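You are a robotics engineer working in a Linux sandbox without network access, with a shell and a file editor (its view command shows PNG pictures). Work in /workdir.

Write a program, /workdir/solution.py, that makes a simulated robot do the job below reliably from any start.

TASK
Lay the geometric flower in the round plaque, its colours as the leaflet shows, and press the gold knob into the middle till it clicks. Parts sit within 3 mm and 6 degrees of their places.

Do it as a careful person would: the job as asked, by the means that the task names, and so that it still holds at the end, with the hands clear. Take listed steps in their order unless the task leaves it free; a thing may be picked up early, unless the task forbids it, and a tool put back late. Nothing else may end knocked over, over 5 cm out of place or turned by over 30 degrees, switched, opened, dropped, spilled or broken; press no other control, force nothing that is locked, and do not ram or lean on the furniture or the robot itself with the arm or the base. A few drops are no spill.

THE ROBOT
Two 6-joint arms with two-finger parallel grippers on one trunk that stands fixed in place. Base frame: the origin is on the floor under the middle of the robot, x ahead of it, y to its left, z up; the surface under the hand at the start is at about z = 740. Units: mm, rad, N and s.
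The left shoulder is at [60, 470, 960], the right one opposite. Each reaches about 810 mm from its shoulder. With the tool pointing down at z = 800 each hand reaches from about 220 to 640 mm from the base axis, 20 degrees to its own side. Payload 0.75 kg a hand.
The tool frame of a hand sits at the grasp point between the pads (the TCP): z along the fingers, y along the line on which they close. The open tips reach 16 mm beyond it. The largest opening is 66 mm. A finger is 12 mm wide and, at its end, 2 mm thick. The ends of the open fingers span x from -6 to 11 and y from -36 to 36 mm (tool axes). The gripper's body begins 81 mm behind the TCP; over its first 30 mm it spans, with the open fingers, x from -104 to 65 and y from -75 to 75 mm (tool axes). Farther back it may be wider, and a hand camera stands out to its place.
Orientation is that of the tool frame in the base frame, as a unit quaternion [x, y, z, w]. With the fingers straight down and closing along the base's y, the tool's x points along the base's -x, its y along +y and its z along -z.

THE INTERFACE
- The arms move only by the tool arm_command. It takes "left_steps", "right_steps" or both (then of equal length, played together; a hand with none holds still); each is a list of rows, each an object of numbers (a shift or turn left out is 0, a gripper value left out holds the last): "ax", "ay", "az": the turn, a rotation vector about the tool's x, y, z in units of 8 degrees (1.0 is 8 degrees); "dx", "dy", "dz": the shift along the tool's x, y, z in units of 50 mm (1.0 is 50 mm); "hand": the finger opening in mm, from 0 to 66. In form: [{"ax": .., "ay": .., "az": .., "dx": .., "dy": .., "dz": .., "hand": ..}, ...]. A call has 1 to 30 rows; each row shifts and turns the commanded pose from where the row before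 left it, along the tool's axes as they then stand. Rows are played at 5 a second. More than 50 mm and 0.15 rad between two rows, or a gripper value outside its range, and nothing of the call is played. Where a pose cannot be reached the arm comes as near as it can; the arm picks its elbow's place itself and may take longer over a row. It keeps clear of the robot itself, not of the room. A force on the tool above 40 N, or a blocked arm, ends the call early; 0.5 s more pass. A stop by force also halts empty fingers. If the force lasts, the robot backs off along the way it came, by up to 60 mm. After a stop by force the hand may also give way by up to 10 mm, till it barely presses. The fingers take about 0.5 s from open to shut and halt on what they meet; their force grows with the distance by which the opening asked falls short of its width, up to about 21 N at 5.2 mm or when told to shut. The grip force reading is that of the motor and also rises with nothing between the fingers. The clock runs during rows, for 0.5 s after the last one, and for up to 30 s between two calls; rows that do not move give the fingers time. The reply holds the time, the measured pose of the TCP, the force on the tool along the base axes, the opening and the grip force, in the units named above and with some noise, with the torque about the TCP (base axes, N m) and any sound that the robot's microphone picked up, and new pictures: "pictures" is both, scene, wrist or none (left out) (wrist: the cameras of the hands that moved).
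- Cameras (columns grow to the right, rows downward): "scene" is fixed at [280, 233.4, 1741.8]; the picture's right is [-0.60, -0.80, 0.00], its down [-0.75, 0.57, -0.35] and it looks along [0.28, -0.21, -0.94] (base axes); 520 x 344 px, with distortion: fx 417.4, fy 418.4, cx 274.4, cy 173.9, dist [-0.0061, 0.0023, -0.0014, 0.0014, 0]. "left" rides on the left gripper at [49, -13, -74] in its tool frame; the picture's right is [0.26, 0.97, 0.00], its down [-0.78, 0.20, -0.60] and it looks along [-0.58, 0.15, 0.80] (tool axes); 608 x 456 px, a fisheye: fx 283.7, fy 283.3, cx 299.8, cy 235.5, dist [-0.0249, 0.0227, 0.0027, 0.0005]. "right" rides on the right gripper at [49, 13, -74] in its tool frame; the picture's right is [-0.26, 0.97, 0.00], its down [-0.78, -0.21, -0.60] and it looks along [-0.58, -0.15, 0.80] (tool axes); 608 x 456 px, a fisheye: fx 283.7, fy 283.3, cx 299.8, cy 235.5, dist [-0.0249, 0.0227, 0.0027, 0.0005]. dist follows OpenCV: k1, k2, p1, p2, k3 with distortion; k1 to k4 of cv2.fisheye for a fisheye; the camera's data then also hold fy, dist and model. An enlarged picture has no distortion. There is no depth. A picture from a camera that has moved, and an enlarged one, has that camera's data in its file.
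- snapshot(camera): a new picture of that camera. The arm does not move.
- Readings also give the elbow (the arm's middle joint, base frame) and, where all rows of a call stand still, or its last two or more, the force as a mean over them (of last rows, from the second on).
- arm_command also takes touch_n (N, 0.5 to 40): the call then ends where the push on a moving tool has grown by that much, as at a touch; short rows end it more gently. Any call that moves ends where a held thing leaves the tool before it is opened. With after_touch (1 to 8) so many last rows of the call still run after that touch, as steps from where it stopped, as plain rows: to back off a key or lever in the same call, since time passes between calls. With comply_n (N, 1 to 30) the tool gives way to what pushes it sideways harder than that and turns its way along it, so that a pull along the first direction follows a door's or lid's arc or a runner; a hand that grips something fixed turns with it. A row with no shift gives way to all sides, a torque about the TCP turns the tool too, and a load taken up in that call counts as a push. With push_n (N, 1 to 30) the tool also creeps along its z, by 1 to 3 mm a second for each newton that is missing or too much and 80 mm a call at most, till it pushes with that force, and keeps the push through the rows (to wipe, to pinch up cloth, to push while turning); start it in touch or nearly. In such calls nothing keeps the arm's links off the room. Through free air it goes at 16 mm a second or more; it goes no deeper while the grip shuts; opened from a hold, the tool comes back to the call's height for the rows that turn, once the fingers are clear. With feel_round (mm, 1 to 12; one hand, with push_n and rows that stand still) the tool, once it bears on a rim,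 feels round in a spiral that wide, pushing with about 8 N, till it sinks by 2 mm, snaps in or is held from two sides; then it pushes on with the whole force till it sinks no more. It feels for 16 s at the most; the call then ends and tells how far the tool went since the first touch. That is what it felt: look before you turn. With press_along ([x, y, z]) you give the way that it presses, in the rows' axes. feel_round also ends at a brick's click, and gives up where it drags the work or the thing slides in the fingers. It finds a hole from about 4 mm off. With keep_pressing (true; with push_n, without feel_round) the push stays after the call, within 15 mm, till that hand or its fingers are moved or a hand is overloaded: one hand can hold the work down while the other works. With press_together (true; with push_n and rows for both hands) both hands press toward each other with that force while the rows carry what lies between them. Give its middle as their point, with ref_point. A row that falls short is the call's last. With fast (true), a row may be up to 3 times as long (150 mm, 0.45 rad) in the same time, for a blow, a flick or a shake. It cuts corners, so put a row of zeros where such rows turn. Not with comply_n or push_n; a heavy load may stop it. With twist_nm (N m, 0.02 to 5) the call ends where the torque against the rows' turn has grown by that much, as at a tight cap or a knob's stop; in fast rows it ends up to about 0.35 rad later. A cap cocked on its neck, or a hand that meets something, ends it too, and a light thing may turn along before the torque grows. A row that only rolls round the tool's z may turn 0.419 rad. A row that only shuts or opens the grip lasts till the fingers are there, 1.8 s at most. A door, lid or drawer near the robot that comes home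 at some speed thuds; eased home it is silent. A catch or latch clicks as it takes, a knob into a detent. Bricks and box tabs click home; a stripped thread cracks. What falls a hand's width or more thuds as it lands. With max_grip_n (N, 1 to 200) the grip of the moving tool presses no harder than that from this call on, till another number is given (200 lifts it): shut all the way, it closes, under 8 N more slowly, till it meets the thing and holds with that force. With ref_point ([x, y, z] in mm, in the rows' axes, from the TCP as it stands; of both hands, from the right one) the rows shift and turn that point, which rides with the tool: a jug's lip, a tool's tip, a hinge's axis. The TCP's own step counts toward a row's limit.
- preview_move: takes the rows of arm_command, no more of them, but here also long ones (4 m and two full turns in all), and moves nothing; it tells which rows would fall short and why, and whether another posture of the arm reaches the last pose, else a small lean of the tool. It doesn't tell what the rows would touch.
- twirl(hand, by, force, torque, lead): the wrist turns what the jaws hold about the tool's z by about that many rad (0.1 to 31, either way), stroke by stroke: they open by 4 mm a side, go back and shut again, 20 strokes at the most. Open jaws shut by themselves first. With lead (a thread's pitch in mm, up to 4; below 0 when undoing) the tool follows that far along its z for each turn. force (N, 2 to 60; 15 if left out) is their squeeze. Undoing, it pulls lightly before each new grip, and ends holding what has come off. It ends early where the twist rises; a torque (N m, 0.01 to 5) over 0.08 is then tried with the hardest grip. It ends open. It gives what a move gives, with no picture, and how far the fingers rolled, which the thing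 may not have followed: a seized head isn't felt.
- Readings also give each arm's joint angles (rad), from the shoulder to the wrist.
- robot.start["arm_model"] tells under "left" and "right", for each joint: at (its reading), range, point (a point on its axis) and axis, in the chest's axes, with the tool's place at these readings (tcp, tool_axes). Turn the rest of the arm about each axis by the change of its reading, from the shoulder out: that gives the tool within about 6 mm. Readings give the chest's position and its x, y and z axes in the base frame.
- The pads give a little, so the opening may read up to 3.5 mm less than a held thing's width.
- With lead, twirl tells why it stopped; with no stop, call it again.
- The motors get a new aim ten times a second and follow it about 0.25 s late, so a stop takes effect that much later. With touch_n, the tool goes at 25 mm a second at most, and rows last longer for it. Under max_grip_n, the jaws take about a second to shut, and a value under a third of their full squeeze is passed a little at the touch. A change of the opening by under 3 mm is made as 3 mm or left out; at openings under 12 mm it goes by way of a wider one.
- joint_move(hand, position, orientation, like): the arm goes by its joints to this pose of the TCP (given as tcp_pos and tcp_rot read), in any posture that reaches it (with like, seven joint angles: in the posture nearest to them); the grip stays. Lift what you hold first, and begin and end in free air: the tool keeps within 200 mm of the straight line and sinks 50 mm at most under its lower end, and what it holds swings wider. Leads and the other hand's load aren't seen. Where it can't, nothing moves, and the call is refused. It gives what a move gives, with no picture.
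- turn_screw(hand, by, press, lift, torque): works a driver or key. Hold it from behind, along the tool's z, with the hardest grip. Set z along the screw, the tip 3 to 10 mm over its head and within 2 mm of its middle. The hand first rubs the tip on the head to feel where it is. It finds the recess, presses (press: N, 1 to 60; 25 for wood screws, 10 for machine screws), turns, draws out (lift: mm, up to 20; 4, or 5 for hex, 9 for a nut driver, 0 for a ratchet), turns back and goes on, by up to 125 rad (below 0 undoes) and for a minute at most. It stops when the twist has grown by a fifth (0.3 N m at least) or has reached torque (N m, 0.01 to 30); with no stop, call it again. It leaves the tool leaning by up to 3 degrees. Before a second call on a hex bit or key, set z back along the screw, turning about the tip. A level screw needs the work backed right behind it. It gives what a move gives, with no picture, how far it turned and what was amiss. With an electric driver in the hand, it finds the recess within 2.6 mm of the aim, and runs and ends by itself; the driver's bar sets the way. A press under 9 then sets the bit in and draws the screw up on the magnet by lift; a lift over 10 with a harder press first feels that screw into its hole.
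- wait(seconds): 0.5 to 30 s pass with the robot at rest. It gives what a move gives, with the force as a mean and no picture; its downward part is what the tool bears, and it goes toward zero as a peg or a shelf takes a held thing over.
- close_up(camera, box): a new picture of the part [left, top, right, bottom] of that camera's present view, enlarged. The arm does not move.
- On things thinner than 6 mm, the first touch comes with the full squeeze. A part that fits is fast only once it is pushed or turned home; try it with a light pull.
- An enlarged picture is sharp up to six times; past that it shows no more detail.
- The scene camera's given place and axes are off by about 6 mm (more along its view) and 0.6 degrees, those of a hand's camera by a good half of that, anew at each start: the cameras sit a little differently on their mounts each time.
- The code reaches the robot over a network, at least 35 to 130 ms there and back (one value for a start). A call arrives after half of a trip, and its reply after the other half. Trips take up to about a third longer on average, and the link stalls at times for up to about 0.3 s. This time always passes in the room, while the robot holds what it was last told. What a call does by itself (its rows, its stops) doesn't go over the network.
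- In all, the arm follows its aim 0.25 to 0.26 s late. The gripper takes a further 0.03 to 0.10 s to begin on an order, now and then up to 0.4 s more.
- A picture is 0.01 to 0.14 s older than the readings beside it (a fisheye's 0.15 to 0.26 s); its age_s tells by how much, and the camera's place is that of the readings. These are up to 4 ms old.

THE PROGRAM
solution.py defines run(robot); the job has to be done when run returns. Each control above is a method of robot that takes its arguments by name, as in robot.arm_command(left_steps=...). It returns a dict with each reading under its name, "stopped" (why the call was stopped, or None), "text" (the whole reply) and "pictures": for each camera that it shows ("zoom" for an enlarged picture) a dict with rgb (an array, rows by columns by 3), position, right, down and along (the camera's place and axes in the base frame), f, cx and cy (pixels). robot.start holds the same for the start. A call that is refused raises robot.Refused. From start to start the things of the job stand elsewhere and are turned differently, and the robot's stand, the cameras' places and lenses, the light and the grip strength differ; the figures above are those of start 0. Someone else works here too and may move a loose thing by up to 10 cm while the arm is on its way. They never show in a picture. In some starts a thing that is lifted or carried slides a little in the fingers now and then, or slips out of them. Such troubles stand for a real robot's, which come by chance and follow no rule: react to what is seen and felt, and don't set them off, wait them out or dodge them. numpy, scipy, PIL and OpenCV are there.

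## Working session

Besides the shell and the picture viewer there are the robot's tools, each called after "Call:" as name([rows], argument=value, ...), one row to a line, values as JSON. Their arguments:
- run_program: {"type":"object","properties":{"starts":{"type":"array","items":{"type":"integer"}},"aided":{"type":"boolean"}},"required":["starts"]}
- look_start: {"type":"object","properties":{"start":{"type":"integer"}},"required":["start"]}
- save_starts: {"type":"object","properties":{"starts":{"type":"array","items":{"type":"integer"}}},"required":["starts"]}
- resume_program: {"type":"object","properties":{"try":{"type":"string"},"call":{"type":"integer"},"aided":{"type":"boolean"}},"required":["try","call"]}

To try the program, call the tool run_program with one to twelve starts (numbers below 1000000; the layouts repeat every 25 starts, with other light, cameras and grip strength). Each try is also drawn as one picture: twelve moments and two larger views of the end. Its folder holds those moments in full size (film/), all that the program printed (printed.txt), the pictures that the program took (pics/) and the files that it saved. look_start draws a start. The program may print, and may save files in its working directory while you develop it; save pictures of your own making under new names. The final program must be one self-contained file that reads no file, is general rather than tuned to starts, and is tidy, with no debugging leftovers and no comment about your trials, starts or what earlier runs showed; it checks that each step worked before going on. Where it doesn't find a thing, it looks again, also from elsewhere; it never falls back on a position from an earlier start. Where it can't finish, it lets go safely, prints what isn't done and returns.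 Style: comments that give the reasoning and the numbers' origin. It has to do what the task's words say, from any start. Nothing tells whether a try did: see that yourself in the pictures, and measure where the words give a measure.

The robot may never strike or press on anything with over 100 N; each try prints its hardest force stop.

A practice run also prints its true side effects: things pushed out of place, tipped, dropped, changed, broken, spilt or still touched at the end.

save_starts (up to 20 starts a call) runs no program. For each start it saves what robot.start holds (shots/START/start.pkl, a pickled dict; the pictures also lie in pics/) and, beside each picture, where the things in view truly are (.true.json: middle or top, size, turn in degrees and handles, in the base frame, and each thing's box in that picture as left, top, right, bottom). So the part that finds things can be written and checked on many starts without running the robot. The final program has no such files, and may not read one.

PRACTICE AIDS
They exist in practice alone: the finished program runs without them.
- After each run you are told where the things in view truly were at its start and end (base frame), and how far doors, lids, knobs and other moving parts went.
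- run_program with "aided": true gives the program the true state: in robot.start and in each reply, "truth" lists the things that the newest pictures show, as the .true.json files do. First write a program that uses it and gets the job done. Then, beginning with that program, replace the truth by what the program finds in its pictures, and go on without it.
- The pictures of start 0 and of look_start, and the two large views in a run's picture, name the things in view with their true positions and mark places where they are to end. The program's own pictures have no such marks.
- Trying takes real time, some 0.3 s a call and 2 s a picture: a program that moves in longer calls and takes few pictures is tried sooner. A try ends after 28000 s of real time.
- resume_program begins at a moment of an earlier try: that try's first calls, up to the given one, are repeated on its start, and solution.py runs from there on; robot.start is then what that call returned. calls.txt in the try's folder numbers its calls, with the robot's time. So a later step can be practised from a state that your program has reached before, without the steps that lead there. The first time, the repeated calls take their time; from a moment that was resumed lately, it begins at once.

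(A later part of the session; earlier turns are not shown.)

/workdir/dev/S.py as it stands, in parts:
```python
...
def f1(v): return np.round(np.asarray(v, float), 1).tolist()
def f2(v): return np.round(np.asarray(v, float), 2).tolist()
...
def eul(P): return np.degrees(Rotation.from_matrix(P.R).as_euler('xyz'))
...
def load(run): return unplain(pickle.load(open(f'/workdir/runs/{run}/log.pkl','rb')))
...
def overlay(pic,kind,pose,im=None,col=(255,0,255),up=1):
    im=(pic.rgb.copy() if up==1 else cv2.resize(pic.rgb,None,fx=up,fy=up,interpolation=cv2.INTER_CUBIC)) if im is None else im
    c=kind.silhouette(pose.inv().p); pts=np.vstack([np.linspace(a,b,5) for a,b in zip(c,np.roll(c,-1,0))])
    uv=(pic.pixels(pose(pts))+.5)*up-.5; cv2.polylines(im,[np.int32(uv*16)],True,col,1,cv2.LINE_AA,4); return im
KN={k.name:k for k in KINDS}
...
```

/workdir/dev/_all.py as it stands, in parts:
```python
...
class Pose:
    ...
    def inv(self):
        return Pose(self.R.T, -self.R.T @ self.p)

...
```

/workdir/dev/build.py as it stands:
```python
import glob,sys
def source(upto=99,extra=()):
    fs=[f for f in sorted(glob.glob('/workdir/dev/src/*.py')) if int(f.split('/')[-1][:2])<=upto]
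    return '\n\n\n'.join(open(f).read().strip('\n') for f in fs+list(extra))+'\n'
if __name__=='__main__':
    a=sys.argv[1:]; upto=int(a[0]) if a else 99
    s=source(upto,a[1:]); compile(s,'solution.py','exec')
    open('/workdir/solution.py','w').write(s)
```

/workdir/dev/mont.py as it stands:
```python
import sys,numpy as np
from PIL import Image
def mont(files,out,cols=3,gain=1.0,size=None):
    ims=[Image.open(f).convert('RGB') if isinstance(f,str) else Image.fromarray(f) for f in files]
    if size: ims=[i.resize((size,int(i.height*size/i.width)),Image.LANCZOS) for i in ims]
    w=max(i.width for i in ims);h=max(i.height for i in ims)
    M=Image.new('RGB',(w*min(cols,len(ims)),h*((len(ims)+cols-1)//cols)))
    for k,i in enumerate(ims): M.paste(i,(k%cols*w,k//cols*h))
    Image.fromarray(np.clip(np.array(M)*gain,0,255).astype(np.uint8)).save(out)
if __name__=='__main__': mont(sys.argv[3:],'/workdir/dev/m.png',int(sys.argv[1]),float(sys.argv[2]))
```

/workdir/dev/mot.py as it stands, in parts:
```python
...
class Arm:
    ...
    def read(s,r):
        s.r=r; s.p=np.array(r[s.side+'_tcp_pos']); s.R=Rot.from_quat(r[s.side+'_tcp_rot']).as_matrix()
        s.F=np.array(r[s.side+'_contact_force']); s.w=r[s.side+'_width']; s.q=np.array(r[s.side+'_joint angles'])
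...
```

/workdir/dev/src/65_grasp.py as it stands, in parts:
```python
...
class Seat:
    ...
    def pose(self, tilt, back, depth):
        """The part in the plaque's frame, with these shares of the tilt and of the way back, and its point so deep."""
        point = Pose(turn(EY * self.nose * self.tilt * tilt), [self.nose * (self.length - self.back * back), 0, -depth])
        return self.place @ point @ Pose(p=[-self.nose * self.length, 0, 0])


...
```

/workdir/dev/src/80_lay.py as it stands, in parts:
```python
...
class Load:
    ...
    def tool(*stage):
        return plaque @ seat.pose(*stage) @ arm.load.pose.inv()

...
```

```bash
cd /workdir/dev; grep -B14 -A6 "ASKEW" ../runs/022_start4/notes.txt | grep -v fits | cut -c1-140; cat > ins.py <<'E'
import sys
L=open(f'/workdir/runs/{sys.argv[1]}/notes.txt').read().split('\n')
blocks=[];b=[]
for l in L:
    if ' PLAN ' in l: blocks.append(b); b=[]
    b.append(l)
blocks.append(b)
for b in blocks[1:]:
    if sum(' ahead ' in l for l in b)>1:
        print('\n'.join(l[:135] for l in b if any(w in l for w in (' PLAN ',' held ',' half ',' level ','PUT',' seated ',' ahead ')) )[:2600]); print()
E
python3 ins.py 022_start3; python3 ins.py 022_start9
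```

```text
186 ahead [0.4, 0.8, -6.3] [0.1, -7.7, -0.2] [7.2, -11.1, -4.9]
187 half  [0.4, 0.7, -6.7] [0.3, 0.7, -4.7] [-0.0, -4.2, 0.0] [-0.6, 1.9, 3.1]
188 level [0.5, 0.8, -7.2] [-0.0, -0.0, 0.1] [-3.5, 4.1, 4.4]
193 plaque 0 435 [0.5, -0.2, -0.3] [-0.1, 0.0, -0.1]
193 seated teal petal [0.5, -0.4, -1.2] -0.0 0.94 aside 0.5
193 DRAW [364.0, -15.2, 762.0] 3.5 goal [362.0, -15.0, 762.0] 2.3
195 find teal petal [469.4, 134.8, 745.7] [0.0, 0.0, 0.0] 0.0
195 find teal petal [469.4, 134.8, 745.7] [0.0, 0.0, 0.0] 0.0
197 find teal petal [469.4, 134.8, 745.7] [0.0, 0.0, 0.0] 0.0
197 find teal petal [469.4, 134.8, 745.7] [-0.0, 0.0, 0.0] 0.0
197 ASKEW teal petal [515.9, 150.8, 755.0] 180.0 24.0
201 feel 2.0 [1.6, -0.6, 0.7]
202 feel 4.1 [0.6, 0.2, 2.4]
203 feel 5.5 [-1.9, 1.8, 1.4]
204 feel 4.4 [-2.0, 2.1, 1.7]
205 width 23.8
206 LAY FLAT [380.0, 245.0, 748.0] 0.0 [180.0, 0.0, 144.9] 0.0
320 PLAN blue petal pocket 8 direct True lengthwise False [0.0, 0.0] cost 0.0 opening 51.9
329 held [-0.7, -0.4, 24.0] [1.9, -0.4, 0.3] [0.0, -0.1, -0.4] 0.91
332 held [-0.7, -0.4, 24.0] [-0.0, -0.0, -0.1] [0.0, -0.1, 0.1] 0.89
336 ahead [-10.6, 4.6, -1.4] [-0.1, -5.6, -0.8] [-1.5, -5.4, 1.4]
337 half  [-10.7, 3.0, -1.8] [-10.7, 2.9, -0.4] [-0.3, -2.2, -0.2] [1.8, 4.9, -1.4]
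340 held [-0.7, -0.4, 24.5] [0.0, 0.0, -0.4] [-0.0, 0.1, 0.6] 0.92
343 held [-0.6, -0.3, 24.4] [-0.1, 0.1, 0.1] [-0.0, 0.1, 0.1] 0.91
346 ahead [-9.6, 3.5, -3.9] [0.1, -6.0, -0.6] [-2.4, -4.4, 1.7]
347 half  [-13.9, 4.9, -2.2] [-13.9, 4.4, -0.7] [-0.2, -2.4, -0.8] [1.8, 2.2, 2.6]
350 held [-0.7, -0.3, 24.4] [0.1, 0.0, -0.0] [-0.0, 0.1, 0.2] 0.92
353 held [-0.6, -0.3, 24.5] [-0.1, 0.0, -0.1] [-0.0, 0.1, -0.0] 0.9
356 ahead [-10.5, 2.8, -2.8] [0.4, -5.8, -0.7] [-2.3, -4.1, 0.5]
357 half  [-13.4, 4.4, -2.5] [-13.4, 3.8, -1.0] [0.0, -2.4, -0.9] [2.1, 3.4, 1.1]
357 PUT DOWN [305.0, -270.0, 740.0]

254 PLAN blue petal pocket 10 direct True lengthwise False [0.0, 0.0] cost 0.5 opening 51.9
263 held [-0.4, 0.5, 24.9] [0.6, 0.5, 0.2] [-0.0, 0.1, 0.5] 0.96
266 held [-0.2, 0.6, 24.6] [-0.2, 0.1, 0.2] [-0.0, 0.1, -0.0] 0.94
269 ahead [-0.2, -0.3, -4.6] [-0.3, -6.0, 0.2] [0.5, -5.4, 5.7]
270 half  [-0.3, 0.4, -4.3] [-0.4, 0.2, -2.3] [-0.2, -3.2, -0.3] [0.9, -1.3, 1.1]
271 half  [-0.4, 0.4, -4.1] [-0.4, 0.2, -2.3] [-0.1, -2.9, -0.4] [3.7, 0.0, 4.5]
272 level [-0.1, -0.0, -3.0] [0.0, 0.1, -0.1] [0.9, 0.2, 5.8]
275 held [-0.3, 0.5, 24.9] [0.1, -0.1, -0.3] [-0.0, 0.1, 0.4] 0.92
278 held [-0.1, 0.5, 24.8] [-0.1, 0.0, 0.2] [-0.0, 0.1, -0.1] 0.93
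281 ahead [-0.3, -0.7, -4.7] [-0.3, -6.1, -0.2] [-3.0, -6.0, 1.7]
282 half  [-0.9, -0.3, -3.8] [-1.0, -0.3, -2.0] [-0.2, -2.9, 0.0] [3.9, 0.3, 3.0]
283 half  [-1.1, -0.2, -3.7] [-1.2, -0.4, -1.9] [-0.3, -2.8, -0.2] [4.5, 0.6, 3.9]
284 level [-0.6, -0.3, -2.8] [-0.2, 0.1, -0.1] [2.0, 0.6, 4.6]
287 held [-0.3, 0.5, 24.9] [0.1, -0.0, -0.1] [-0.0, 0.1, 0.1] 0.91
290 held [-0.1, 0.6, 24.7] [-0.2, 0.1, 0.2] [-0.0, 0.1, -0.0] 0.93
293 ahead [-1.1, -0.3, -4.8] [-0.4, -6.1, -0.3] [-2.6, -6.8, 2.2]
294 half  [-4.9, 0.2, -2.9] [-5.0, 0.1, -1.2] [-0.1, -2.6, -0.1] [3.4, 3.6, 0.5]
294 PUT DOWN [380.0, -270.0, 740.0]

328 PLAN blue petal pocket 8 direct True lengthwise False [3.14, 0.07] cost 1.7 opening 51.9
338 held [0.5, -0.4, 22.4] [-0.1, 0.4, 1.4] [0.2, -0.1, 3.1] 0.64
341 held [0.9, -0.4, 21.9] [0.4, 0.0, 0.4] [-0.0, -0.9, 0.1] 0.76
346 ahead [1.7, -0.7, -4.7] [0.3, -6.1, 0.9] [-3.9, -3.8, 2.0]
347 half  [-0.0, -1.0, -4.9] [-0.1, -0.5, -3.1] [-0.0, -2.9, 0.8] [0.6, 7.9, -1.4]
348 level [0.0, -0.6, -3.1] [0.1, -0.3, 0.6] [1.4, 4.7, 2.2]
351 held [2.0, -0.2, 22.2] [1.0, -0.3, -0.4] [-0.3, -5.4, -0.1] 0.74
354 held [2.1, -0.3, 22.2] [0.1, 0.0, -0.0] [0.0, 0.0, 0.1] 0.7
357 ahead [1.5, 0.1, -4.3] [0.1, -6.1, 0.3] [-3.9, -3.9, 1.2]
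358 half  [-0.9, -0.5, -5.2] [-1.0, -0.2, -3.4] [0.1, -2.9, 0.5] [0.3, 7.1, -2.4]
359 level [-0.4, -0.2, -5.2] [-0.1, -0.1, 0.3] [1.5, 6.0, -1.1]
364 seated blue petal [-0.0, 0.3, 0.3] -0.1 0.93 aside 0.2

366 PLAN blue petal pocket 6 direct True lengthwise False [0.0, -0.42] cost 1.5 opening 53.7
377 held [3.8, 0.2, 18.5] [-2.0, 0.2, 3.5] [-3.0, 0.1, 6.8] 0.51
380 held [3.9, 0.4, 18.3] [-0.2, 0.2, 0.2] [-0.2, -0.0, 0.5] 0.51
387 ahead [-0.3, 0.5, -3.8] [-0.3, -6.3, 0.0] [5.1, 6.9, -2.8]
388 half  [-1.0, -0.5, -4.0] [-1.1, -0.0, -2.0] [-0.5, -3.1, 0.9] [-4.1, -7.2, 8.2]
389 half  [-1.0, -0.7, -4.1] [-1.0, -0.1, -2.3] [-0.8, -3.0, 0.9] [-4.8, -6.8, 10.6]
390 level [-0.7, -0.1, -2.6] [-0.8, 0.5, 1.2] [-7.5, -13.5, 13.6]
393 held [2.5, 0.7, 21.1] [2.5, 0.1, -2.0] [1.7, -0.2, -3.8] 0.8
396 held [1.0, 0.6, 22.7] [2.1, -0.2, -0.9] [1.2, -0.0, -2.8] 0.57
400 ahead [1.0, 1.6, -3.3] [0.3, -6.3, -0.3] [5.6, 11.3, -3.8]
401 half  [1.0, 1.7, -3.9] [0.9, 1.5, -1.6] [0.2, -3.7, -0.4] [-1.3, -0.9, 6.2]
402 half  [1.2, 1.3, -4.8] [1.2, 1.2, -2.6] [0.1, -3.5, -0.1] [0.2, 2.6, 7.2]
403 level [1.4, 1.0, -5.1] [0.1, -0.3, -0.1] [-1.5, -2.2, 6.9]
408 seated blue petal [-0.4, -0.4, -1.1] 0.7 0.83 aside 0.7
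```

```bash
cd /workdir/dev; awk '$1>=329 && $1<=347' ../runs/022_start3/notes.txt | grep "hover\|dip\|ahead\|plaque" | cut -c1-130; cat > k9.py <<'E'
from S import *
ims=[]
for run,ns in [('022_start9',(338,351,377,393,396)),('022_start3',(332,))]:
    for e in load(run):
        if e['tag']=='held' and e['n'] in ns:
            pic=e['pic']; im=overlay(pic,KN[e['name']],pic.pose.inv()@pic.tool@e['held']); im=cv2.resize(np.uint8(255*(im/255.)**0.7),(456,456),interpolation=cv2.INTER_AREA); cv2.putText(im,str(e['n']),(3,14),0,0.5,(255,255,255),1); ims.append(im)
        if run=='022_start3' and e['tag']=='steer' and 333<=e['n']<=337: print(e['n'],f1(e['goal'].p),'err',f1(e['read'].p-e['goal'].p),'aim',f1(e['aim'].p-e['goal'].p),f1(e['F']),f1(e['stretch']),f1(eul(e['goal'])),f2(np.degrees(e['sag'])))
Image.fromarray(np.vstack([np.hstack(ims[:3]),np.hstack(ims[3:])])).save('m.png')
E
python3 k9.py
```

```text
330 plaque 0 230 [-0.6, 1.6, -0.0] [0.1, 0.1, -0.0]
330 hover [4.0, 3.6, 25.1] [1.0, -5.5, -0.8]
333 plaque 0 183 [0.3, 0.2, 0.1] [0.1, 0.1, -0.0]
333 hover [2.4, 2.4, 1.2] [0.7, -6.2, -0.2]
334 hover [3.0, 0.4, 2.0] [0.4, -6.4, -0.0]
335 dip   [3.3, 0.8, -2.6] [-0.3, -5.9, -0.2] [0.4, 1.0, -0.1]
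336 ahead [-10.6, 4.6, -1.4] [-0.1, -5.6, -0.8] [-1.5, -5.4, 1.4]
341 plaque 0 235 [-0.1, -0.2, 0.3] [0.0, 0.0, 0.0]
341 hover [4.0, 0.4, 28.2] [-0.0, -5.7, 0.6]
344 plaque 0 184 [-0.0, 0.2, 0.1] [0.0, 0.1, 0.0]
344 hover [4.1, -0.4, 4.2] [0.0, -6.1, 0.3]
345 dip   [4.0, 0.0, -3.4] [0.0, -6.4, -0.1] [-0.5, -0.3, 1.9]
346 ahead [-9.6, 3.5, -3.9] [0.1, -6.0, -0.6] [-2.4, -4.4, 1.7]
334 [254.9, -7.5, 796.0] err [1.1, -0.2, -2.0] aim [0.4, 2.0, 10.8] [1.8, 2.2, -1.8] 509.5 [-179.3, 6.2, -1.2] [0.05, 0.69, -0.23, -0.07, 0.15, 0.06]
335 [254.9, -7.4, 788.5] err [0.6, -0.8, 0.7] aim [-2.4, -1.8, -2.1] [0.4, 1.0, -0.1] 509.0 [-179.4, 6.2, -1.2] [0.03, 0.96, -0.49, -0.14, 0.36, 0.05]
336 [259.0, -7.4, 788.0] err [10.4, -4.0, 2.2] aim [9.3, -4.0, -0.6] [-1.5, -5.4, 1.4] 510.8 [-179.4, 6.2, -1.2] [0.03, 0.96, -0.49, -0.14, 0.36, 0.05]
337 [257.4, -7.4, 784.2] err [10.4, -2.8, 3.6] aim [8.6, -2.3, 9.6] [1.8, 4.9, -1.4] 505.2 [-179.2, 3.1, -1.2] [0.03, 0.96, -0.49, -0.14, 0.36, 0.05]
```

```bash
cd /workdir; ls; ls dev dev/src; wc -l dev/src/*; cat dev/build.py dev/dbg.py
```

```text
dev
pics
runs
shots
solution.py
start0
dev:
M.pkl
S.py
_all.py
acc.pkl
acc2.pkl
build.py
cam.py
d1.py
d2.py
d3.py
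dbg.py
e1.py
e2.py
e3.py
e4.py
ed.py
g1.py
ins.py
k1.py
k1.txt
k2.py
k3.py
k4.py
k5.py
k6.py
k7.py
k8.py
k9.py
kin_006_start13.pkl
kin_006_start4.pkl
kn.py
l1.py
m.png
mont.py
mot.py
old70.py
pf.py
pf2.py
pl1.py
r.png
rect.py
sheet.py
sheet0.png
sheet18.png
sheet9.png
sol020.py
src
src_020
src_old
summ.py
t.py
und.py
v1.py
v2.py
x1.py
x2.py
x3.py
x4.py
x5.py
z.png

dev/src:
10_geom.py
20_shapes.py
30_plaque.py
40_parts.py
50_arm.py
55_calib.py
60_scene.py
62_leaflet.py
65_grasp.py
70_job.py
75_slide.py
80_lay.py
90_run.py
  120 dev/src/10_geom.py
   46 dev/src/20_shapes.py
  131 dev/src/30_plaque.py
  282 dev/src/40_parts.py
  261 dev/src/50_arm.py
   87 dev/src/55_calib.py
   77 dev/src/60_scene.py
   45 dev/src/62_leaflet.py
  120 dev/src/65_grasp.py
  175 dev/src/70_job.py
  129 dev/src/75_slide.py
  290 dev/src/80_lay.py
   90 dev/src/90_run.py
 1853 total
import glob,sys
def source(upto=99,extra=()):
    fs=[f for f in sorted(glob.glob('/workdir/dev/src/*.py')) if int(f.split('/')[-1][:2])<=upto]
    return '\n\n\n'.join(open(f).read().strip('\n') for f in fs+list(extra))+'\n'
if __name__=='__main__':
    a=sys.argv[1:]; upto=int(a[0]) if a else 99
    s=source(upto,a[1:]); compile(s,'solution.py','exec')
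    open('/workdir/solution.py','w').write(s)
import pickle
LOG = []; NOTES = []; SPY = []
BUDGET = 1400
class Budget(BaseException): pass
def note(*a): NOTES.append(f'{SPY[0].n if SPY else 0} ' + ' '.join(map(str, a)))
class Spy:
    def __init__(s, robot):
        SPY[:] = [s]; s.r = robot; s.start = robot.start; s.Refused = robot.Refused; s.n = 0; s.t = 0; s.truth = robot.start.get('truth')
    def __getattr__(s, name):
        f = getattr(s.r, name)
        def g(**kw):
            if s.n > BUDGET: raise Budget()
            r = f(**kw); s.n += 1; s.t = r.get('time_s', s.t)
            if s.n == 1: note('KEYS', [k for k in r if not k.startswith(('left', 'right'))])
            if r.get('truth'): s.truth = r['truth']
            if r.get('stopped'): print('   STOPPED', s.n, r['stopped'][:70]); note('STOPPED', r['stopped'])
            odd = [l for l in r['text'].split('\n') if not l.startswith(('left_', 'right_', 'time_s', 'chest', 'left joints', 'right joints', 'stopped', 'taken', 'stops so far', 'force stops so far')) and 'it has an f' not in l and l.strip()]
            if odd and name != 'preview_move': note('TEXT', odd, [k for k in r if not k.startswith(('left', 'right'))])
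            return r
        return g
def f1(v): return np.round(np.asarray(v, float), 1).tolist()
def f2(v): return np.round(np.asarray(v, float), 2).tolist()
def eul(P): return np.degrees(Rotation.from_matrix(P.R).as_euler('xyz'))
def plain(v):
    if isinstance(v, Pose): return ('Pose', v.R, v.p)
    if isinstance(v, Picture): return ('Picture', {k: plain(x) for k, x in v.__dict__.items() if k in ('rgb','pose','focal','middle','fisheye','dist','read','tool','white')})
    if isinstance(v, (list, tuple)): return [plain(x) for x in v]
    if isinstance(v, dict): return {k: plain(x) for k, x in v.items()}
    return v
def keep(tag, **kw): LOG.append(dict(tag=tag, n=SPY[0].n if SPY else 0, **plain(kw)))
def dump(): pickle.dump(LOG, open('log.pkl', 'wb')); open('notes.txt', 'w').write('\n'.join(NOTES) + '\n')
_run = run
def run(robot):
    try: _run(Spy(robot))
    finally: print('calls', SPY[0].n, 't', SPY[0].t); dump()
```

```bash
cd /workdir/dev/src; cat 10_geom.py 20_shapes.py 30_plaque.py
```

```text
import itertools
import math
import re

import cv2
import numpy as np
from scipy.optimize import least_squares
from scipy.spatial.transform import Rotation

EX, EY, EZ = np.eye(3)


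def unit(v):
    return v / np.linalg.norm(v, axis=-1, keepdims=True)


def turn(vector):
    """Rotation matrix of a rotation vector."""
    return cv2.Rodrigues(np.array(vector, float))[0]


def turn_vector(matrix):
    return Rotation.from_matrix(matrix).as_rotvec()


def swing(start, end):
    """The shortest rotation from one unit vector to another."""
    axis = np.cross(start, end)
    return turn(axis * math.atan2(np.linalg.norm(axis), start @ end) / (np.linalg.norm(axis) + 1e-12))


def wrap(angle, period=2 * math.pi):
    return (angle + period / 2) % period - period / 2


def heading(v):
    return math.atan2(v[1], v[0])


def level(angle):
    """Horizontal unit vector with this heading."""
    return np.array([math.cos(angle), math.sin(angle), 0.0])


class Pose:
    """A rigid transform: a @ b chains two, a(points) moves points."""

    def __init__(self, R=np.eye(3), p=(0, 0, 0)):
        self.R, self.p = np.array(R, float), np.array(p, float)

    @staticmethod
    def flat(x, y, z, yaw=0.0):
        return Pose(turn(EZ * yaw), (x, y, z))

    def __matmul__(self, other):
        return Pose(self.R @ other.R, self.R @ other.p + self.p)

    def __call__(self, points):
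        return np.asarray(points, float) @ self.R.T + self.p

    def inv(self):
        return Pose(self.R.T, -self.R.T @ self.p)

    def shifted(self, by):
        return Pose(self.R, self.p + by)

    @property
    def yaw(self):
        return heading(self.R[:, 0])

    @property
    def tilt(self):
        return math.acos(np.clip(self.R[2, 2], -1, 1))


class Picture:
    """A picture with its lens model; pose maps camera axes (right, down, along) to the base."""

    def __init__(self, data, white=None):
        self.rgb, self.white = data["rgb"], white
        u, _, vt = np.linalg.svd(np.array([data["right"], data["down"], data["along"]], float).T)
        self.pose = Pose(u @ vt, data["position"])
        self.focal = np.array([data["f"], data.get("fy", data["f"])], float)
        self.middle = np.array([data["cx"], data["cy"]], float)
        self.fisheye = data.get("model") == "fisheye"
        self.dist = np.array(data.get("dist", np.zeros(5)), float)

    def pixels(self, points):
        """Pixels of points given in the camera's frame."""
        xy, z, k = points[..., :2], points[..., 2:], self.dist
        if self.fisheye:
            r = np.linalg.norm(xy, axis=-1, keepdims=True) + 1e-9
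            t = np.arctan2(r, z)
            s = t * t
            xy = xy / r * t * (1 + s * (k[0] + s * (k[1] + s * (k[2] + s * k[3]))))
        else:
            xy = xy / np.maximum(z, 1e-3)
            if k.any():
                s = (xy * xy).sum(-1, keepdims=True)
                skew = np.array([k[3], k[2]])
                xy = xy * (1 + s * (k[0] + s * (k[1] + s * k[4])) + 2 * (xy @ skew)[..., None]) + s * skew
        return xy * self.focal + self.middle

    def sample(self, image, points):
        """Values of the image where a 2-d array of camera-frame points appears; 0 outside."""
        uv = np.clip(self.pixels(points), -9, 9999).astype(np.float32)
        return cv2.remap(image, uv[..., 0], uv[..., 1], cv2.INTER_LINEAR)


class TopView:
    """A picture redrawn on the xy plane of a frame that is given in the camera's frame."""

    def __init__(self, picture, frame, xs, ys, pitch):
        self.corner, self.pitch = np.array([xs[0], ys[0]], float), pitch
        x, y = np.meshgrid(np.arange(xs[0], xs[1], pitch), np.arange(ys[0], ys[1], pitch))
        self.xy = np.stack([x, y], -1)
        self.rgb = picture.sample(picture.rgb, frame(np.stack([x, y, 0 * x], -1))).astype(np.float32)

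    def place(self, column, row):
        return self.corner + self.pitch * np.array([column, row])
def mirrored(half):
    """Anticlockwise outline from its upper half, which starts and ends on the x axis."""
    half = np.array(half, float)
    return np.vstack([half, half[-2:0:-1] * [1, -1]])


def regular(radius, corners, phase=0.0):
    a = phase + np.arange(corners) * 2 * math.pi / corners
    return radius * np.c_[np.cos(a), np.sin(a)]


def edge_normals(outline):
    along = unit(np.roll(outline, -1, 0) - outline)
    return np.c_[along[:, 1], -along[:, 0]]


def grown(outline, by):
    """The outline with each edge moved outward."""
    n = edge_normals(outline)
    before = np.roll(n, 1, 0)
    return outline + by * (n + before) / (1 + (n * before).sum(1, keepdims=True))


def lifted(xy, z=0.0):
    return np.c_[xy, np.full(len(xy), z)]


def along_edge(a, b, pitch, margin):
    """Points on a line, kept off its ends, where corners blur the edge."""
    length = np.linalg.norm(b - a)
    count = max(1, int((length - 2 * margin) / pitch) + 1)
    s = np.linspace(margin, length - margin, count) if count > 1 else np.array([length / 2])
    return a + s[:, None] * (b - a) / length


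PLAQUE_RADIUS, PLAQUE_HEIGHT, POCKET_DEPTH = 124.0, 22.0, 6.0
TABLE_Z = 740.0
PLAQUE_Z = TABLE_Z + PLAQUE_HEIGHT
SLIM_POCKET = mirrored([(28.64, 0), (19.18, 8.45), (8.02, 13.01), (-8.02, 13.01), (-19.18, 8.45), (-28.64, 0)])
WIDE_POCKET = mirrored([(20.45, 0), (15.31, 11.26), (7.1, 18.44), (-7.1, 18.44), (-36.83, 0)])
KNOB_HOLE = regular(14.89, 12, math.pi / 12)
SLIM_RING, WIDE_RING = 51.52, 95.2
SIXTH = math.pi / 3
POCKETS = ([(SLIM_POCKET, Pose.flat(*level(k * SIXTH) * SLIM_RING, k * SIXTH)) for k in range(6)]
           + [(WIDE_POCKET, Pose.flat(*level((k + .5) * SIXTH) * WIDE_RING, (k + .5) * SIXTH)) for k in range(6)]
           + [(KNOB_HOLE, Pose())])
def peak_offsets(response, steps):
    """Place and height of each row's highest peak, refined by a parabola."""
    rows = np.arange(len(response))
    k = np.clip(response.argmax(1), 1, len(steps) - 2)
    a, b, c = (response[rows, k + d] for d in (-1, 0, 1))
    fine = np.clip(0.5 * (a - c) / np.minimum(a - 2 * b + c, -1e-9), -1, 1)
    return steps[k] + fine * (steps[1] - steps[0]), b, k


def solve_pose(picture, pose, points, tangents, seen, weights, slack, prior=None):
    """Gauss-Newton steps that lay model edges on the pixels where they were seen.

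    Misses are reckoned in mm at the thing and count less and less beyond slack. prior(pose) gives
    further rows (jacobian, residual) for a shift and a turn about the pose's origin.
    """
    for _ in range(4):
        x = pose(points)
        uv = picture.pixels(x)
        t = picture.pixels(x + 0.1 * tangents @ pose.R.T) - uv
        n = np.c_[t[:, 1], -t[:, 0]] / (np.linalg.norm(t, axis=1, keepdims=True) + 1e-9)
        g = np.stack([((picture.pixels(x + 0.01 * e) - uv) * n).sum(1) * 100 for e in np.eye(3)], 1)
        scale = np.linalg.norm(g, axis=1) + 1e-9
        miss = ((seen - uv) * n).sum(1) / scale
        jac = np.c_[g, np.cross(x - pose.p, g)] / scale[:, None]
        w = weights / (1 + (miss / slack) ** 2) ** 2
        h = jac.T @ (jac * w[:, None]) + np.diag([1e-3] * 3 + [1.0] * 3)
        b = jac.T @ (w * miss)
        if prior:
            pj, pr = prior(pose)
            h, b = h + pj.T @ pj, b + pj.T @ pr
        step = np.linalg.solve(h, b)
        pose = Pose(turn(step[3:]) @ pose.R, pose.p + step[:3])
    return pose, miss


def plaque_edges():
    """Sample points with tangents: pocket rims (dark to white), then the middles of grout lines."""
    rims, lines = [], []
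    for outline, place in POCKETS:
        corners = place(lifted(outline))
        for a, b in zip(corners, np.roll(corners, -1, 0)):
            rims += [(p, unit(b - a)) for p in along_edge(a, b, 3.5, 1.8)]
    for k in range(24):
        ray = level(k * SIXTH / 4)
        spans = {0: [(84, 96), (103, 117)], 2: [(26, 52)]}.get(k % 4, [(62, 75), (82, 96), (103, 117)])
        for start, end in spans:
            lines += [(p, ray) for p in along_edge(ray * start, ray * end, 4, 0)]
    for k in range(6):
        for radius, degrees in ((78.5, (7, 10, 13)), (99.45, (3, 6, 9, 12)), (55.1, (20, 24))):
            for a in k * SIXTH + np.radians(np.r_[degrees, -np.array(degrees)]):
                lines.append((radius * level(a), level(a + math.pi / 2)))
    both = np.array(rims + lines)
    return both[:, 0], both[:, 1], np.arange(len(both)) >= len(rims)


PLAQUE_POINTS, PLAQUE_TANGENTS, IS_GROUT = plaque_edges()


def fit_plaque(picture, pose, reaches=(4, 2.5, 1.5, 0.8, 0.6), prior=None):
    """Pose of the plaque's top in the camera's frame, and the number of edge points that agree.

    White grout is bright in all three channels and every tile is dark in one, so the darkest
    channel shows the lines best.
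    """
    white = picture.rgb.min(2).astype(np.float32)
    normals = np.cross(PLAQUE_TANGENTS, EZ)
    pitch, pad = 0.15, 10
    for reach in reaches:
        steps = pitch * np.arange(-int(reach / pitch) - pad, int(reach / pitch) + pad + 1)
        profile = picture.sample(white, pose(PLAQUE_POINTS[:, None] + normals[:, None] * steps[:, None]))
        profile = cv2.GaussianBlur(profile, (13, 1), 1.7)

        def at(k):
            return profile[:, pad + k:profile.shape[1] - pad + k]

        ridge = at(0) + (at(3) + at(-3)) / 2 - at(9) - at(-9) - abs(at(9) - at(-9)) / 2
        response = np.where(IS_GROUT[:, None], ridge / 2, at(2) - at(-2))
        offset, strength, k = peak_offsets(response, steps[pad:-pad])
        crest = profile[np.arange(len(k)), k + pad + np.where(IS_GROUT, 0, 6)]
        bright = np.percentile(crest, 90) + 1
        good = (strength > 0.05 * bright) & (crest > 0.55 * bright)
        if good.sum() < 30:
            return pose, 0
        seen = picture.pixels(pose(PLAQUE_POINTS + normals * offset[:, None]))
        weights = good * np.where(IS_GROUT, 0.4, 1.0)
        pose, miss = solve_pose(picture, pose, PLAQUE_POINTS, PLAQUE_TANGENTS, seen, weights, 0.1 + 0.4 * reach, prior)
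    distance = np.linalg.norm(pose.p)
    return pose, int((good & (abs(miss) < max(0.25, 0.4 * distance / picture.focal[0]))).sum())


def tile_features(rgb):
    """Blue-yellow, green and brightness, such that the light's strength drops out."""
    r, g, b = np.moveaxis(np.log(rgb + 8), -1, 0)
    return np.stack([np.clip(b - r, -0.6, 0.4), 2 * np.clip(g - (r + b) / 2, -0.1, 0.25), 0.6 * (r + g + b) / 3], -1)


def mosaic(yaw, pitch, filled):
    """The mosaic from above, in flat colours; filled pockets and their surroundings are left out."""
    half = int(PLAQUE_RADIUS / pitch)
    x, y = np.meshgrid(*[np.arange(-half, half + 1) * pitch] * 2)
    r, beside = np.hypot(x, y), abs(wrap(np.arctan2(y, x) - yaw, SIXTH)) > SIXTH / 4
    green, blue, olive, pocket = (100, 116, 100), (90, 105, 113), (112, 107, 66), (78, 72, 66)
    rgb = np.zeros(x.shape + (3,), np.uint8)
    rgb[:] = blue
    rgb[(r < 55) | ((r > 99) & beside)] = green
    rgb[(r > 78) & (r < 99)] = olive
    inside = (r < PLAQUE_RADIUS - 5).astype(np.uint8)
    for k, (outline, place) in enumerate(POCKETS):
        image, colour, margin = (inside, 0, 3) if k in filled else (rgb, pocket, 0)
        corners = (Pose.flat(0, 0, 0, yaw) @ place)(lifted(grown(outline, margin)))[:, :2] / pitch + half
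        cv2.fillConvexPoly(image, np.round(corners * 16).astype(np.int32), colour, cv2.LINE_AA, 4)
    features = tile_features(cv2.GaussianBlur(rgb.astype(np.float32), (0, 0), 0.8))
    return ((features - features[inside > 0].mean(0)) * inside[..., None]).astype(np.float32)


def search_plaque(picture, z, xs, ys, about=0.0, filled=(), pitch=2.5):
    """Best match of the drawn mosaic with the plaque's middle in these ranges, as a base pose."""
    margin = np.array([-1, 1]) * (PLAQUE_RADIUS + pitch)
    view = TopView(picture, picture.pose.inv() @ Pose.flat(0, 0, z), xs + margin, ys + margin, pitch)
    lit = (view.rgb.max(2) > 0.45 * np.percentile(view.rgb.max(2), 90)).astype(np.float32)[..., None]
    features = tile_features(view.rgb)
    mean = cv2.GaussianBlur(features * lit, (0, 0), 25 / pitch) / (cv2.GaussianBlur(lit, (0, 0), 25 / pitch)[..., None] + 1e-3)
    features = (np.clip(features - mean, -0.3, 0.3) * lit).astype(np.float32)
    best = None
    for yaw in about + np.arange(-7, 8) * SIXTH / 15:
        drawn = mosaic(yaw, pitch, filled)
        _, score, _, (column, row) = cv2.minMaxLoc(cv2.matchTemplate(features, drawn, cv2.TM_CCORR))
        if best is None or score > best[0]:
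            half = len(drawn) // 2
            best = score, Pose.flat(*view.place(column + half, row + half), z, yaw)
    return best[1]
```

```bash
cd /workdir/dev/src; cat 40_parts.py
```

```text
PART_HEIGHT, BEVEL = 16.6, 0.25


class Kind:
    """A sort of part: an upright prism with its origin in the middle of its bottom, between its flats."""

    def __init__(self, name, colour, outline, height, turns):
        self.name, self.colour, self.outline, self.height = name, colour, outline, height
        self.top = lifted(grown(outline, -BEVEL), height)
        self.turns = turns  # it looks the same after a turn by 2 pi / turns
        self.round = turns > 2
        self.width = np.ptp(outline[:, 1])
        self.normals = edge_normals(outline)

    def silhouette(self, eye):
        """Corners of its outline as seen from a point, both in its own frame."""
        facing = ((eye[:2] - self.outline) * self.normals).sum(1) > 0
        corners = []
        for k, (bottom, top) in enumerate(zip(lifted(self.outline), self.top)):
            corners.append(bottom if facing[k - 1] else top)
            if facing[k] != facing[k - 1]:
                corners.append(bottom if facing[k] else top)
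        return np.array(corners)

    def edges(self, eye):
        """Points on the edges that show from there, and their directions."""
        corners = self.silhouette(eye)
        edge = [(p, unit(b - a)) for a, b in zip(corners, np.roll(corners, -1, 0)) for p in along_edge(a, b, 1.5, 1.0)]
        return np.array(edge).transpose(1, 0, 2)


class Knob(Kind):
    """A cylinder with a dome, which is the cap of a ball."""

    DOME, BALL = 4.4, 23.7
    RING = lifted(regular(1.0, 48))

    def edges(self, eye):
        """Its wall mirrors what is around it and hardly shows. The dome's rim shows all round, and so tells the tilt."""
        centre = EZ * (self.height + self.DOME - self.BALL)
        ahead, up = self.RING @ eye, eye[2] - centre[2]
        # Seen from low down, the dome hides its far rim.
        horizon = np.arctan2(ahead, up) + np.arccos(np.minimum(1, self.BALL / np.hypot(ahead, up)))
        slope = np.minimum(horizon, math.asin((self.width / 2 - BEVEL) / self.BALL))[:, None]
        rim = centre + self.BALL * (self.RING * np.sin(slope) + EZ * np.cos(slope))
        foot = self.RING[(ahead > (self.width + np.linalg.norm(eye[:2])) / 2) & (self.height == PART_HEIGHT)]
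        return (np.vstack([rim, self.width / 2 * foot]),
                np.vstack([unit(np.roll(rim, -1, 0) - np.roll(rim, 1, 0)), np.cross(EZ, foot)]))


# A petal is half a millimetre smaller all round than its pocket.
SLIM, WIDE = grown(SLIM_POCKET, -0.5), grown(WIDE_POCKET, -0.5)
YELLOW = Kind("yellow petal", "yellow", SLIM, PART_HEIGHT, 2)
TEAL = Kind("teal petal", "teal", SLIM, PART_HEIGHT, 2)
BLUE = Kind("blue petal", "blue", WIDE, PART_HEIGHT, 1)
GREEN = Kind("green petal", "green", WIDE, PART_HEIGHT, 1)
KNOB = Knob("gold knob", "yellow", regular(14.05, 32, math.pi / 32), PART_HEIGHT, 32)
KINDS = (YELLOW, TEAL, BLUE, GREEN, KNOB)
for _kind in KINDS:
    _kind.sunk = type(_kind)(_kind.name, _kind.colour, _kind.outline, _kind.height - POCKET_DEPTH, _kind.turns)


def colour_margin(rgb, white, colour):
    """How far each pixel lies inside a part's range of colour (below 0: outside).

    Ratios of channels don't change with shade. The bounds run between the parts and the nearest
    other things: wood and olive tiles for yellow, the grey-blue table, the pale green tiles.
    """
    r, g, b = np.moveaxis(np.log(rgb / white + 0.04), -1, 0)
    red, blue = r - g, b - g
    bounds = {"yellow": (-blue - 0.75, 3 * red),
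              "teal": (-red - 0.38, 2 * (0.22 - blue), 3 * (blue + 0.17)),
              "blue": (-red - 0.3, 1.5 * (blue - 0.25)),
              "green": (2 * (-red - 0.06), 2 * (-blue - 0.12), -g - 0.3)}[colour]
    return np.minimum.reduce(bounds).astype(np.float32)


def colour_contrast(rgb, colour):
    """A measure that drops where one passes from such a part to anything around it."""
    weights = {"yellow": (1, 0, -1), "teal": (-1, 1, 0), "blue": (-1, 0, 1), "green": (-1.9, 1.6, -0.2)}[colour]
    return np.log(rgb + 5) @ np.float32(weights)


def near(expected, frame, spreads):
    """Prior for solve_pose: a pose is near the expected one, within these spreads of shift and turn
    along the axes of a frame. Edge points count as good to 0.3 mm, as their errors go together."""
    jac = 0.3 / np.array(spreads, float)[:, None] * np.kron(np.eye(2), frame.T)

    def rows(pose):
        return jac, jac @ np.r_[expected.p - pose.p, turn_vector(expected.R @ pose.R.T)]
    return rows


def fit_part(picture, kind, pose, reaches, prior):
    """Pose of a part in the camera's frame from its silhouette, and the share of it that agrees."""
    rgb = picture.rgb.astype(np.float32)
    grain = np.linalg.norm(pose.p) / picture.focal[0]
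    pitch, pad = max(0.1, grain / 3), 8
    for reach in reaches:
        eye = pose.inv().p
        points, tangents = kind.edges(eye)
        outward = unit(np.cross(tangents, eye - points))
        count = math.ceil(max(reach, 1.5 * grain) / pitch) + pad
        steps = pitch * np.arange(-count, count + 1)
        strip = picture.sample(rgb, pose(points[:, None] + outward[:, None] * steps[:, None]))
        # The mean over a millimetre of edge on each side takes out most of the grain.
        for shift in (-0.5, 0.5):
            strip += picture.sample(rgb, pose((points + shift * tangents)[:, None] + outward[:, None] * steps[:, None]))
        strip = cv2.GaussianBlur(strip / 3, (9, 1), 1.3)
        contrast = colour_contrast(strip, kind.colour)
        gap = 2 if kind.round else 3
        inner, outer = slice(pad - gap, -pad - gap), slice(pad + gap, -pad + gap)
        drop = contrast[:, inner] - contrast[:, outer]
        # A logarithm moves a blurred edge to its dark side; the plain change of colour does not.
        change = np.linalg.norm(strip[:, inner] - strip[:, outer], axis=2)
        own = colour_margin(strip[:, :-2 * pad], picture.white, kind.colour) + 0.3 + 0.05 * kind.round
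        response = np.maximum(drop, 0) * change ** (1 if reach < 3 else 0.3) * np.clip(own / 0.3, 0, 1) ** 2
        if kind.round and reach < 3:
            response, drop = change, np.ones_like(drop)  # the near rim has gold on both sides
        offset, _, k = peak_offsets(response, steps[pad:-pad])
        rows = np.arange(len(k))
        good = (own[rows, k] > 0) & (drop[rows, k] > 0.17) & (change[rows, k] > 3) & (strip[rows, k + 2 * pad - 1].sum(1) > 0)
        good &= k == response.argmax(1)
        if good.sum() < 12:
            return pose, 0.0
        seen = picture.pixels(pose(points + outward * offset[:, None]))
        pose, miss = solve_pose(picture, pose, points, tangents, seen, good * 1.0, 0.15 + 0.5 * max(reach, grain), prior)
    return pose, float((good & (abs(miss) < max(0.3, 0.7 * grain))).mean())


def match_part(view, mask, kind, eye):
    """Best place for a part's silhouette on a mask of its colour: score (1 is a full match), xy, yaw."""
    best = (-9,)
    size = int(110 / view.pitch) | 1
    for yaw in np.arange(0, 2 * math.pi / kind.turns, 0.2):
        part = Pose.flat(0, 0, -kind.height / 2, yaw)
        corners = part(kind.silhouette(part.inv()(eye)))
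        flat = eye[:2] + (corners[:, :2] - eye[:2]) * eye[2] / (eye[2] - corners[:, 2:])
        drawn = np.zeros((size, size), np.uint8)
        flat -= 0.7 * view.pitch * unit(flat)  # a polygon is drawn with its edge's pixels
        cv2.fillConvexPoly(drawn, np.int32(16 * (flat / view.pitch + size // 2)), 1, 8, 4)
        rim = cv2.dilate(drawn, np.ones((7, 7), np.uint8)) - drawn
        weights = (drawn / drawn.sum() - 0.7 * rim / rim.sum()).astype(np.float32)
        scores = cv2.matchTemplate(np.pad(mask, size // 2), weights, cv2.TM_CCORR)
        _, score, _, place = cv2.minMaxLoc(scores)
        if score > best[0]:
            best = score, place, yaw, drawn
    return best


def colour_mask(view, white, colour):
    mask = (colour_margin(cv2.GaussianBlur(view.rgb, (0, 0), 0.7), white, colour) > 0).astype(np.uint8)
    return cv2.morphologyEx(cv2.morphologyEx(mask, cv2.MORPH_CLOSE, np.ones((3, 3))), cv2.MORPH_OPEN, np.ones((3, 3)))


def spot_parts(picture, colour, xs, ys, support, pitch=1.2):
    """Rough base poses of the parts of one colour in an area: a list of (kind, pose, score)."""
    z = support + 9
    view = TopView(picture, picture.pose.inv() @ Pose.flat(0, 0, z), xs, ys, pitch)
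    count, labels, boxes, middles = cv2.connectedComponentsWithStats(colour_mask(view, picture.white, colour))
    found = []
    for k in range(1, count):
        left, top, width, height, _ = boxes[k]
        blob = np.pad(labels[top:top + height, left:left + width] == k, 8).astype(np.float32)
        eye = picture.pose.p - np.r_[view.place(*middles[k]), z]
        # Parts that touch in the picture make one blob: take them off it one by one.
        while 350 < blob.sum() * pitch ** 2 < 9000:
            (score, (column, row), yaw, drawn), kind = max(
                ((match_part(view, blob, kind, eye), kind) for kind in KINDS if kind.colour == colour), key=lambda m: m[0][0])
            if score < 0.45:
                break
            found.append((kind, Pose.flat(*view.place(left - 8 + column, top - 8 + row), z - kind.height / 2, yaw), score))
            half = len(drawn) // 2
            cover = np.zeros(np.add(blob.shape, 2 * half), np.uint8)
            cover[row:row + len(drawn), column:column + len(drawn)] = cv2.dilate(drawn, np.ones((5, 5), np.uint8))
            blob *= 1 - cover[half:-half, half:-half]
    return found


def find_patch(pictures, colour, point, known):
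    """The patch of a colour nearest to a point that is none of the known parts: (middle, yaw, width), or None.

    What two pictures from different sides both show in a level plane is a thing's cross-section there.
    """
    plane, mask = Pose.flat(*point), 1
    for picture in pictures:
        view = TopView(picture, picture.pose.inv() @ plane, (-70, 70), (-70, 70), 1.0)
        mask = mask * colour_mask(view, picture.white, colour)
    for kind, pose in known:
        outline = plane.inv()(pose(lifted(grown(kind.outline, 3))))[:, :2]
        cv2.fillConvexPoly(mask, np.int32(outline - view.corner), 0)
    patches = [cv2.minAreaRect(contour) for contour in cv2.findContours(mask, cv2.RETR_EXTERNAL, cv2.CHAIN_APPROX_SIMPLE)[0]
               if cv2.contourArea(contour) > 220]
    if not patches:
        return None
    middle, (length, width), degrees = min(patches, key=lambda patch: np.linalg.norm(view.place(*patch[0])))
    return point + np.r_[view.place(*middle), 0], math.radians(degrees + 90 * (width > length)), min(length, width)


FREE = 1e3


def fit_plainly(picture, kind, pose, likely, possible):
    """Fit under the likely prior, unless the wider one agrees clearly better: a silhouette tells tilt only to 3 degrees."""
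    fits = [fit_part(picture, kind, pose, (3, 2.5, 1.5, 1, 0.7, 0.5), prior) for prior in (likely, possible)]
    note('   fits', [(f1((fits[0][0].inv() @ p).p), f1(eul(fits[0][0].inv() @ p)), f2(s)) for p, s in fits][1], f2(fits[0][1]))
    return fits[fits[1][1] > fits[0][1] + 0.07]


def search_knob(picture, kind, start, leans, pitch=0.35):
    """Try these leans of the knob, at several distances and all shifts within 8 mm; the poses with most edge under them first."""
    middle = start(EZ * kind.height)
    facing = Pose(swing(EZ, unit(middle)), middle)
    view = TopView(picture, facing, (-45, 45), (-45, 45), pitch)
    soft = cv2.GaussianBlur(view.rgb, (0, 0), 1.2)
    down, right = np.gradient(np.sqrt(soft + 4), axis=(0, 1))
    xx, xy, yy = ((a * b).sum(2).ravel() for a, b in ((right, right), (right, down), (down, down)))
    gold = cv2.blur(np.clip(colour_margin(soft, picture.white, kind.colour) / 0.3 + 1, 0, 1), (40, 40)).ravel()
    steps = np.arange(-23, 24)
    shifts = np.stack(np.meshgrid(steps, steps), -1).reshape(-1, 2)

    def pixels(points):
        points = points @ facing.R
        return (points[:, :2] / points[:, 2:] * np.linalg.norm(middle) - view.corner) / pitch

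    def under(uv):
        stride = np.array([1, soft.shape[1]])
        return (np.int32(np.round(uv)) @ stride)[:, None] + shifts @ stride

    found = []
    for lean, scale in itertools.product(leans, (0.92, 0.96, 1, 1.04)):
        pose = Pose(turn(lean) @ start.R, scale * middle) @ Pose(p=-EZ * kind.height)
        points, tangents = kind.edges(pose.inv().p)
        uv = pixels(pose(points))
        tx, ty = unit(pixels(pose(points + 0.1 * tangents)) - uv).T[:, :, None]
        a, b, c = (products[under(uv)] for products in (xx, xy, yy))
        across = np.maximum(a * ty * ty - 2 * b * tx * ty + c * tx * tx, 0)
        # A faint edge counts nearly as much as a strong one, so long as it runs the right way.
        edge = np.maximum(np.sqrt(across) - 2 * np.sqrt(np.maximum(a + c - across, 0)), 0)
        scores = (edge / (edge + 0.035)).mean(0) * gold[under(pixels(middle[None]))[0]]
        found.append((scores.max(), pose.shifted(facing.R[:, :2] @ shifts[scores.argmax()] * pitch * scale)))
    return [pose for _, pose in sorted(found, key=lambda f: -f[0])]


def fit_knob(picture, kind, start, leans, frame, spreads):
    """The best of the likely poses once each is fitted. Seen along its axis, many leans fit: the least is taken."""
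    fits = [fit_part(picture, kind, pose, (1.2, 0.9, 0.6, 0.5), near(Pose(pose.R, start.p), frame, spreads))
            for pose in search_knob(picture, kind, start, leans)[:25]]
    return max(fits, key=lambda fit: fit[1] - 0.3 * (start.inv() @ fit[0]).tilt)


def measure_part(picture, kind, rough):
    """A loose part's base pose from a rough one, and the share of its edges that agrees.

    A petal is first held level, which keeps the fit on its track, and then let tilt as over a board's edge.
    """
    to_camera = picture.pose.inv()
    pose = to_camera @ rough
    if kind.round:
        leans = [to_camera.R @ [a, b, 0] for a, b in itertools.product(np.arange(-4, 5) * 0.1, repeat=2) if math.hypot(a, b) < 0.45]
        pose, share = fit_knob(picture, kind, pose, leans, to_camera.R, (FREE, FREE, 10, 0.2, 0.2, 0.1))
    else:
        pose, _ = fit_part(picture, kind, pose, (7, 5, 3), near(pose, to_camera.R, (FREE, FREE, 0.4, 0.01, 0.01, FREE)))
        flat = Pose(to_camera.R @ turn(EZ * (picture.pose @ pose).yaw), pose.p)
        pose, share = fit_plainly(picture, kind, pose, *(near(flat, to_camera.R, (FREE, FREE, 6, tilt, tilt, FREE)) for tilt in (0.002, 0.2)))
    return picture.pose @ pose, share


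def measure_held(picture, kind, expected):
    """A held part's pose in the tool's frame, and the share of its edges that agrees.

    The pads centre it and keep it upright between them; it can still slide and pitch.
    """
    tool = picture.pose.inv() @ picture.tool
    start = tool @ expected
    if kind.round:
        leans = [tool.R[:, 1] * 0.07 * k for k in range(-6, 7)]
        pose, share = fit_knob(picture, kind, start, leans, tool.R, (FREE, 1.5, 10, 0.02, 0.2, 0.1))
    else:
        pose, _ = fit_part(picture, kind, start, (6, 4, 3), near(start, tool.R, (FREE, 0.3, 1, 0.002, 0.005, 0.005)))
        pose, share = fit_plainly(picture, kind, pose, *(near(start, tool.R, (FREE, 1.5, 6, 0.002, pitch, 0.05)) for pitch in (0.004, 0.1)))
    return tool.inv() @ pose, share
```

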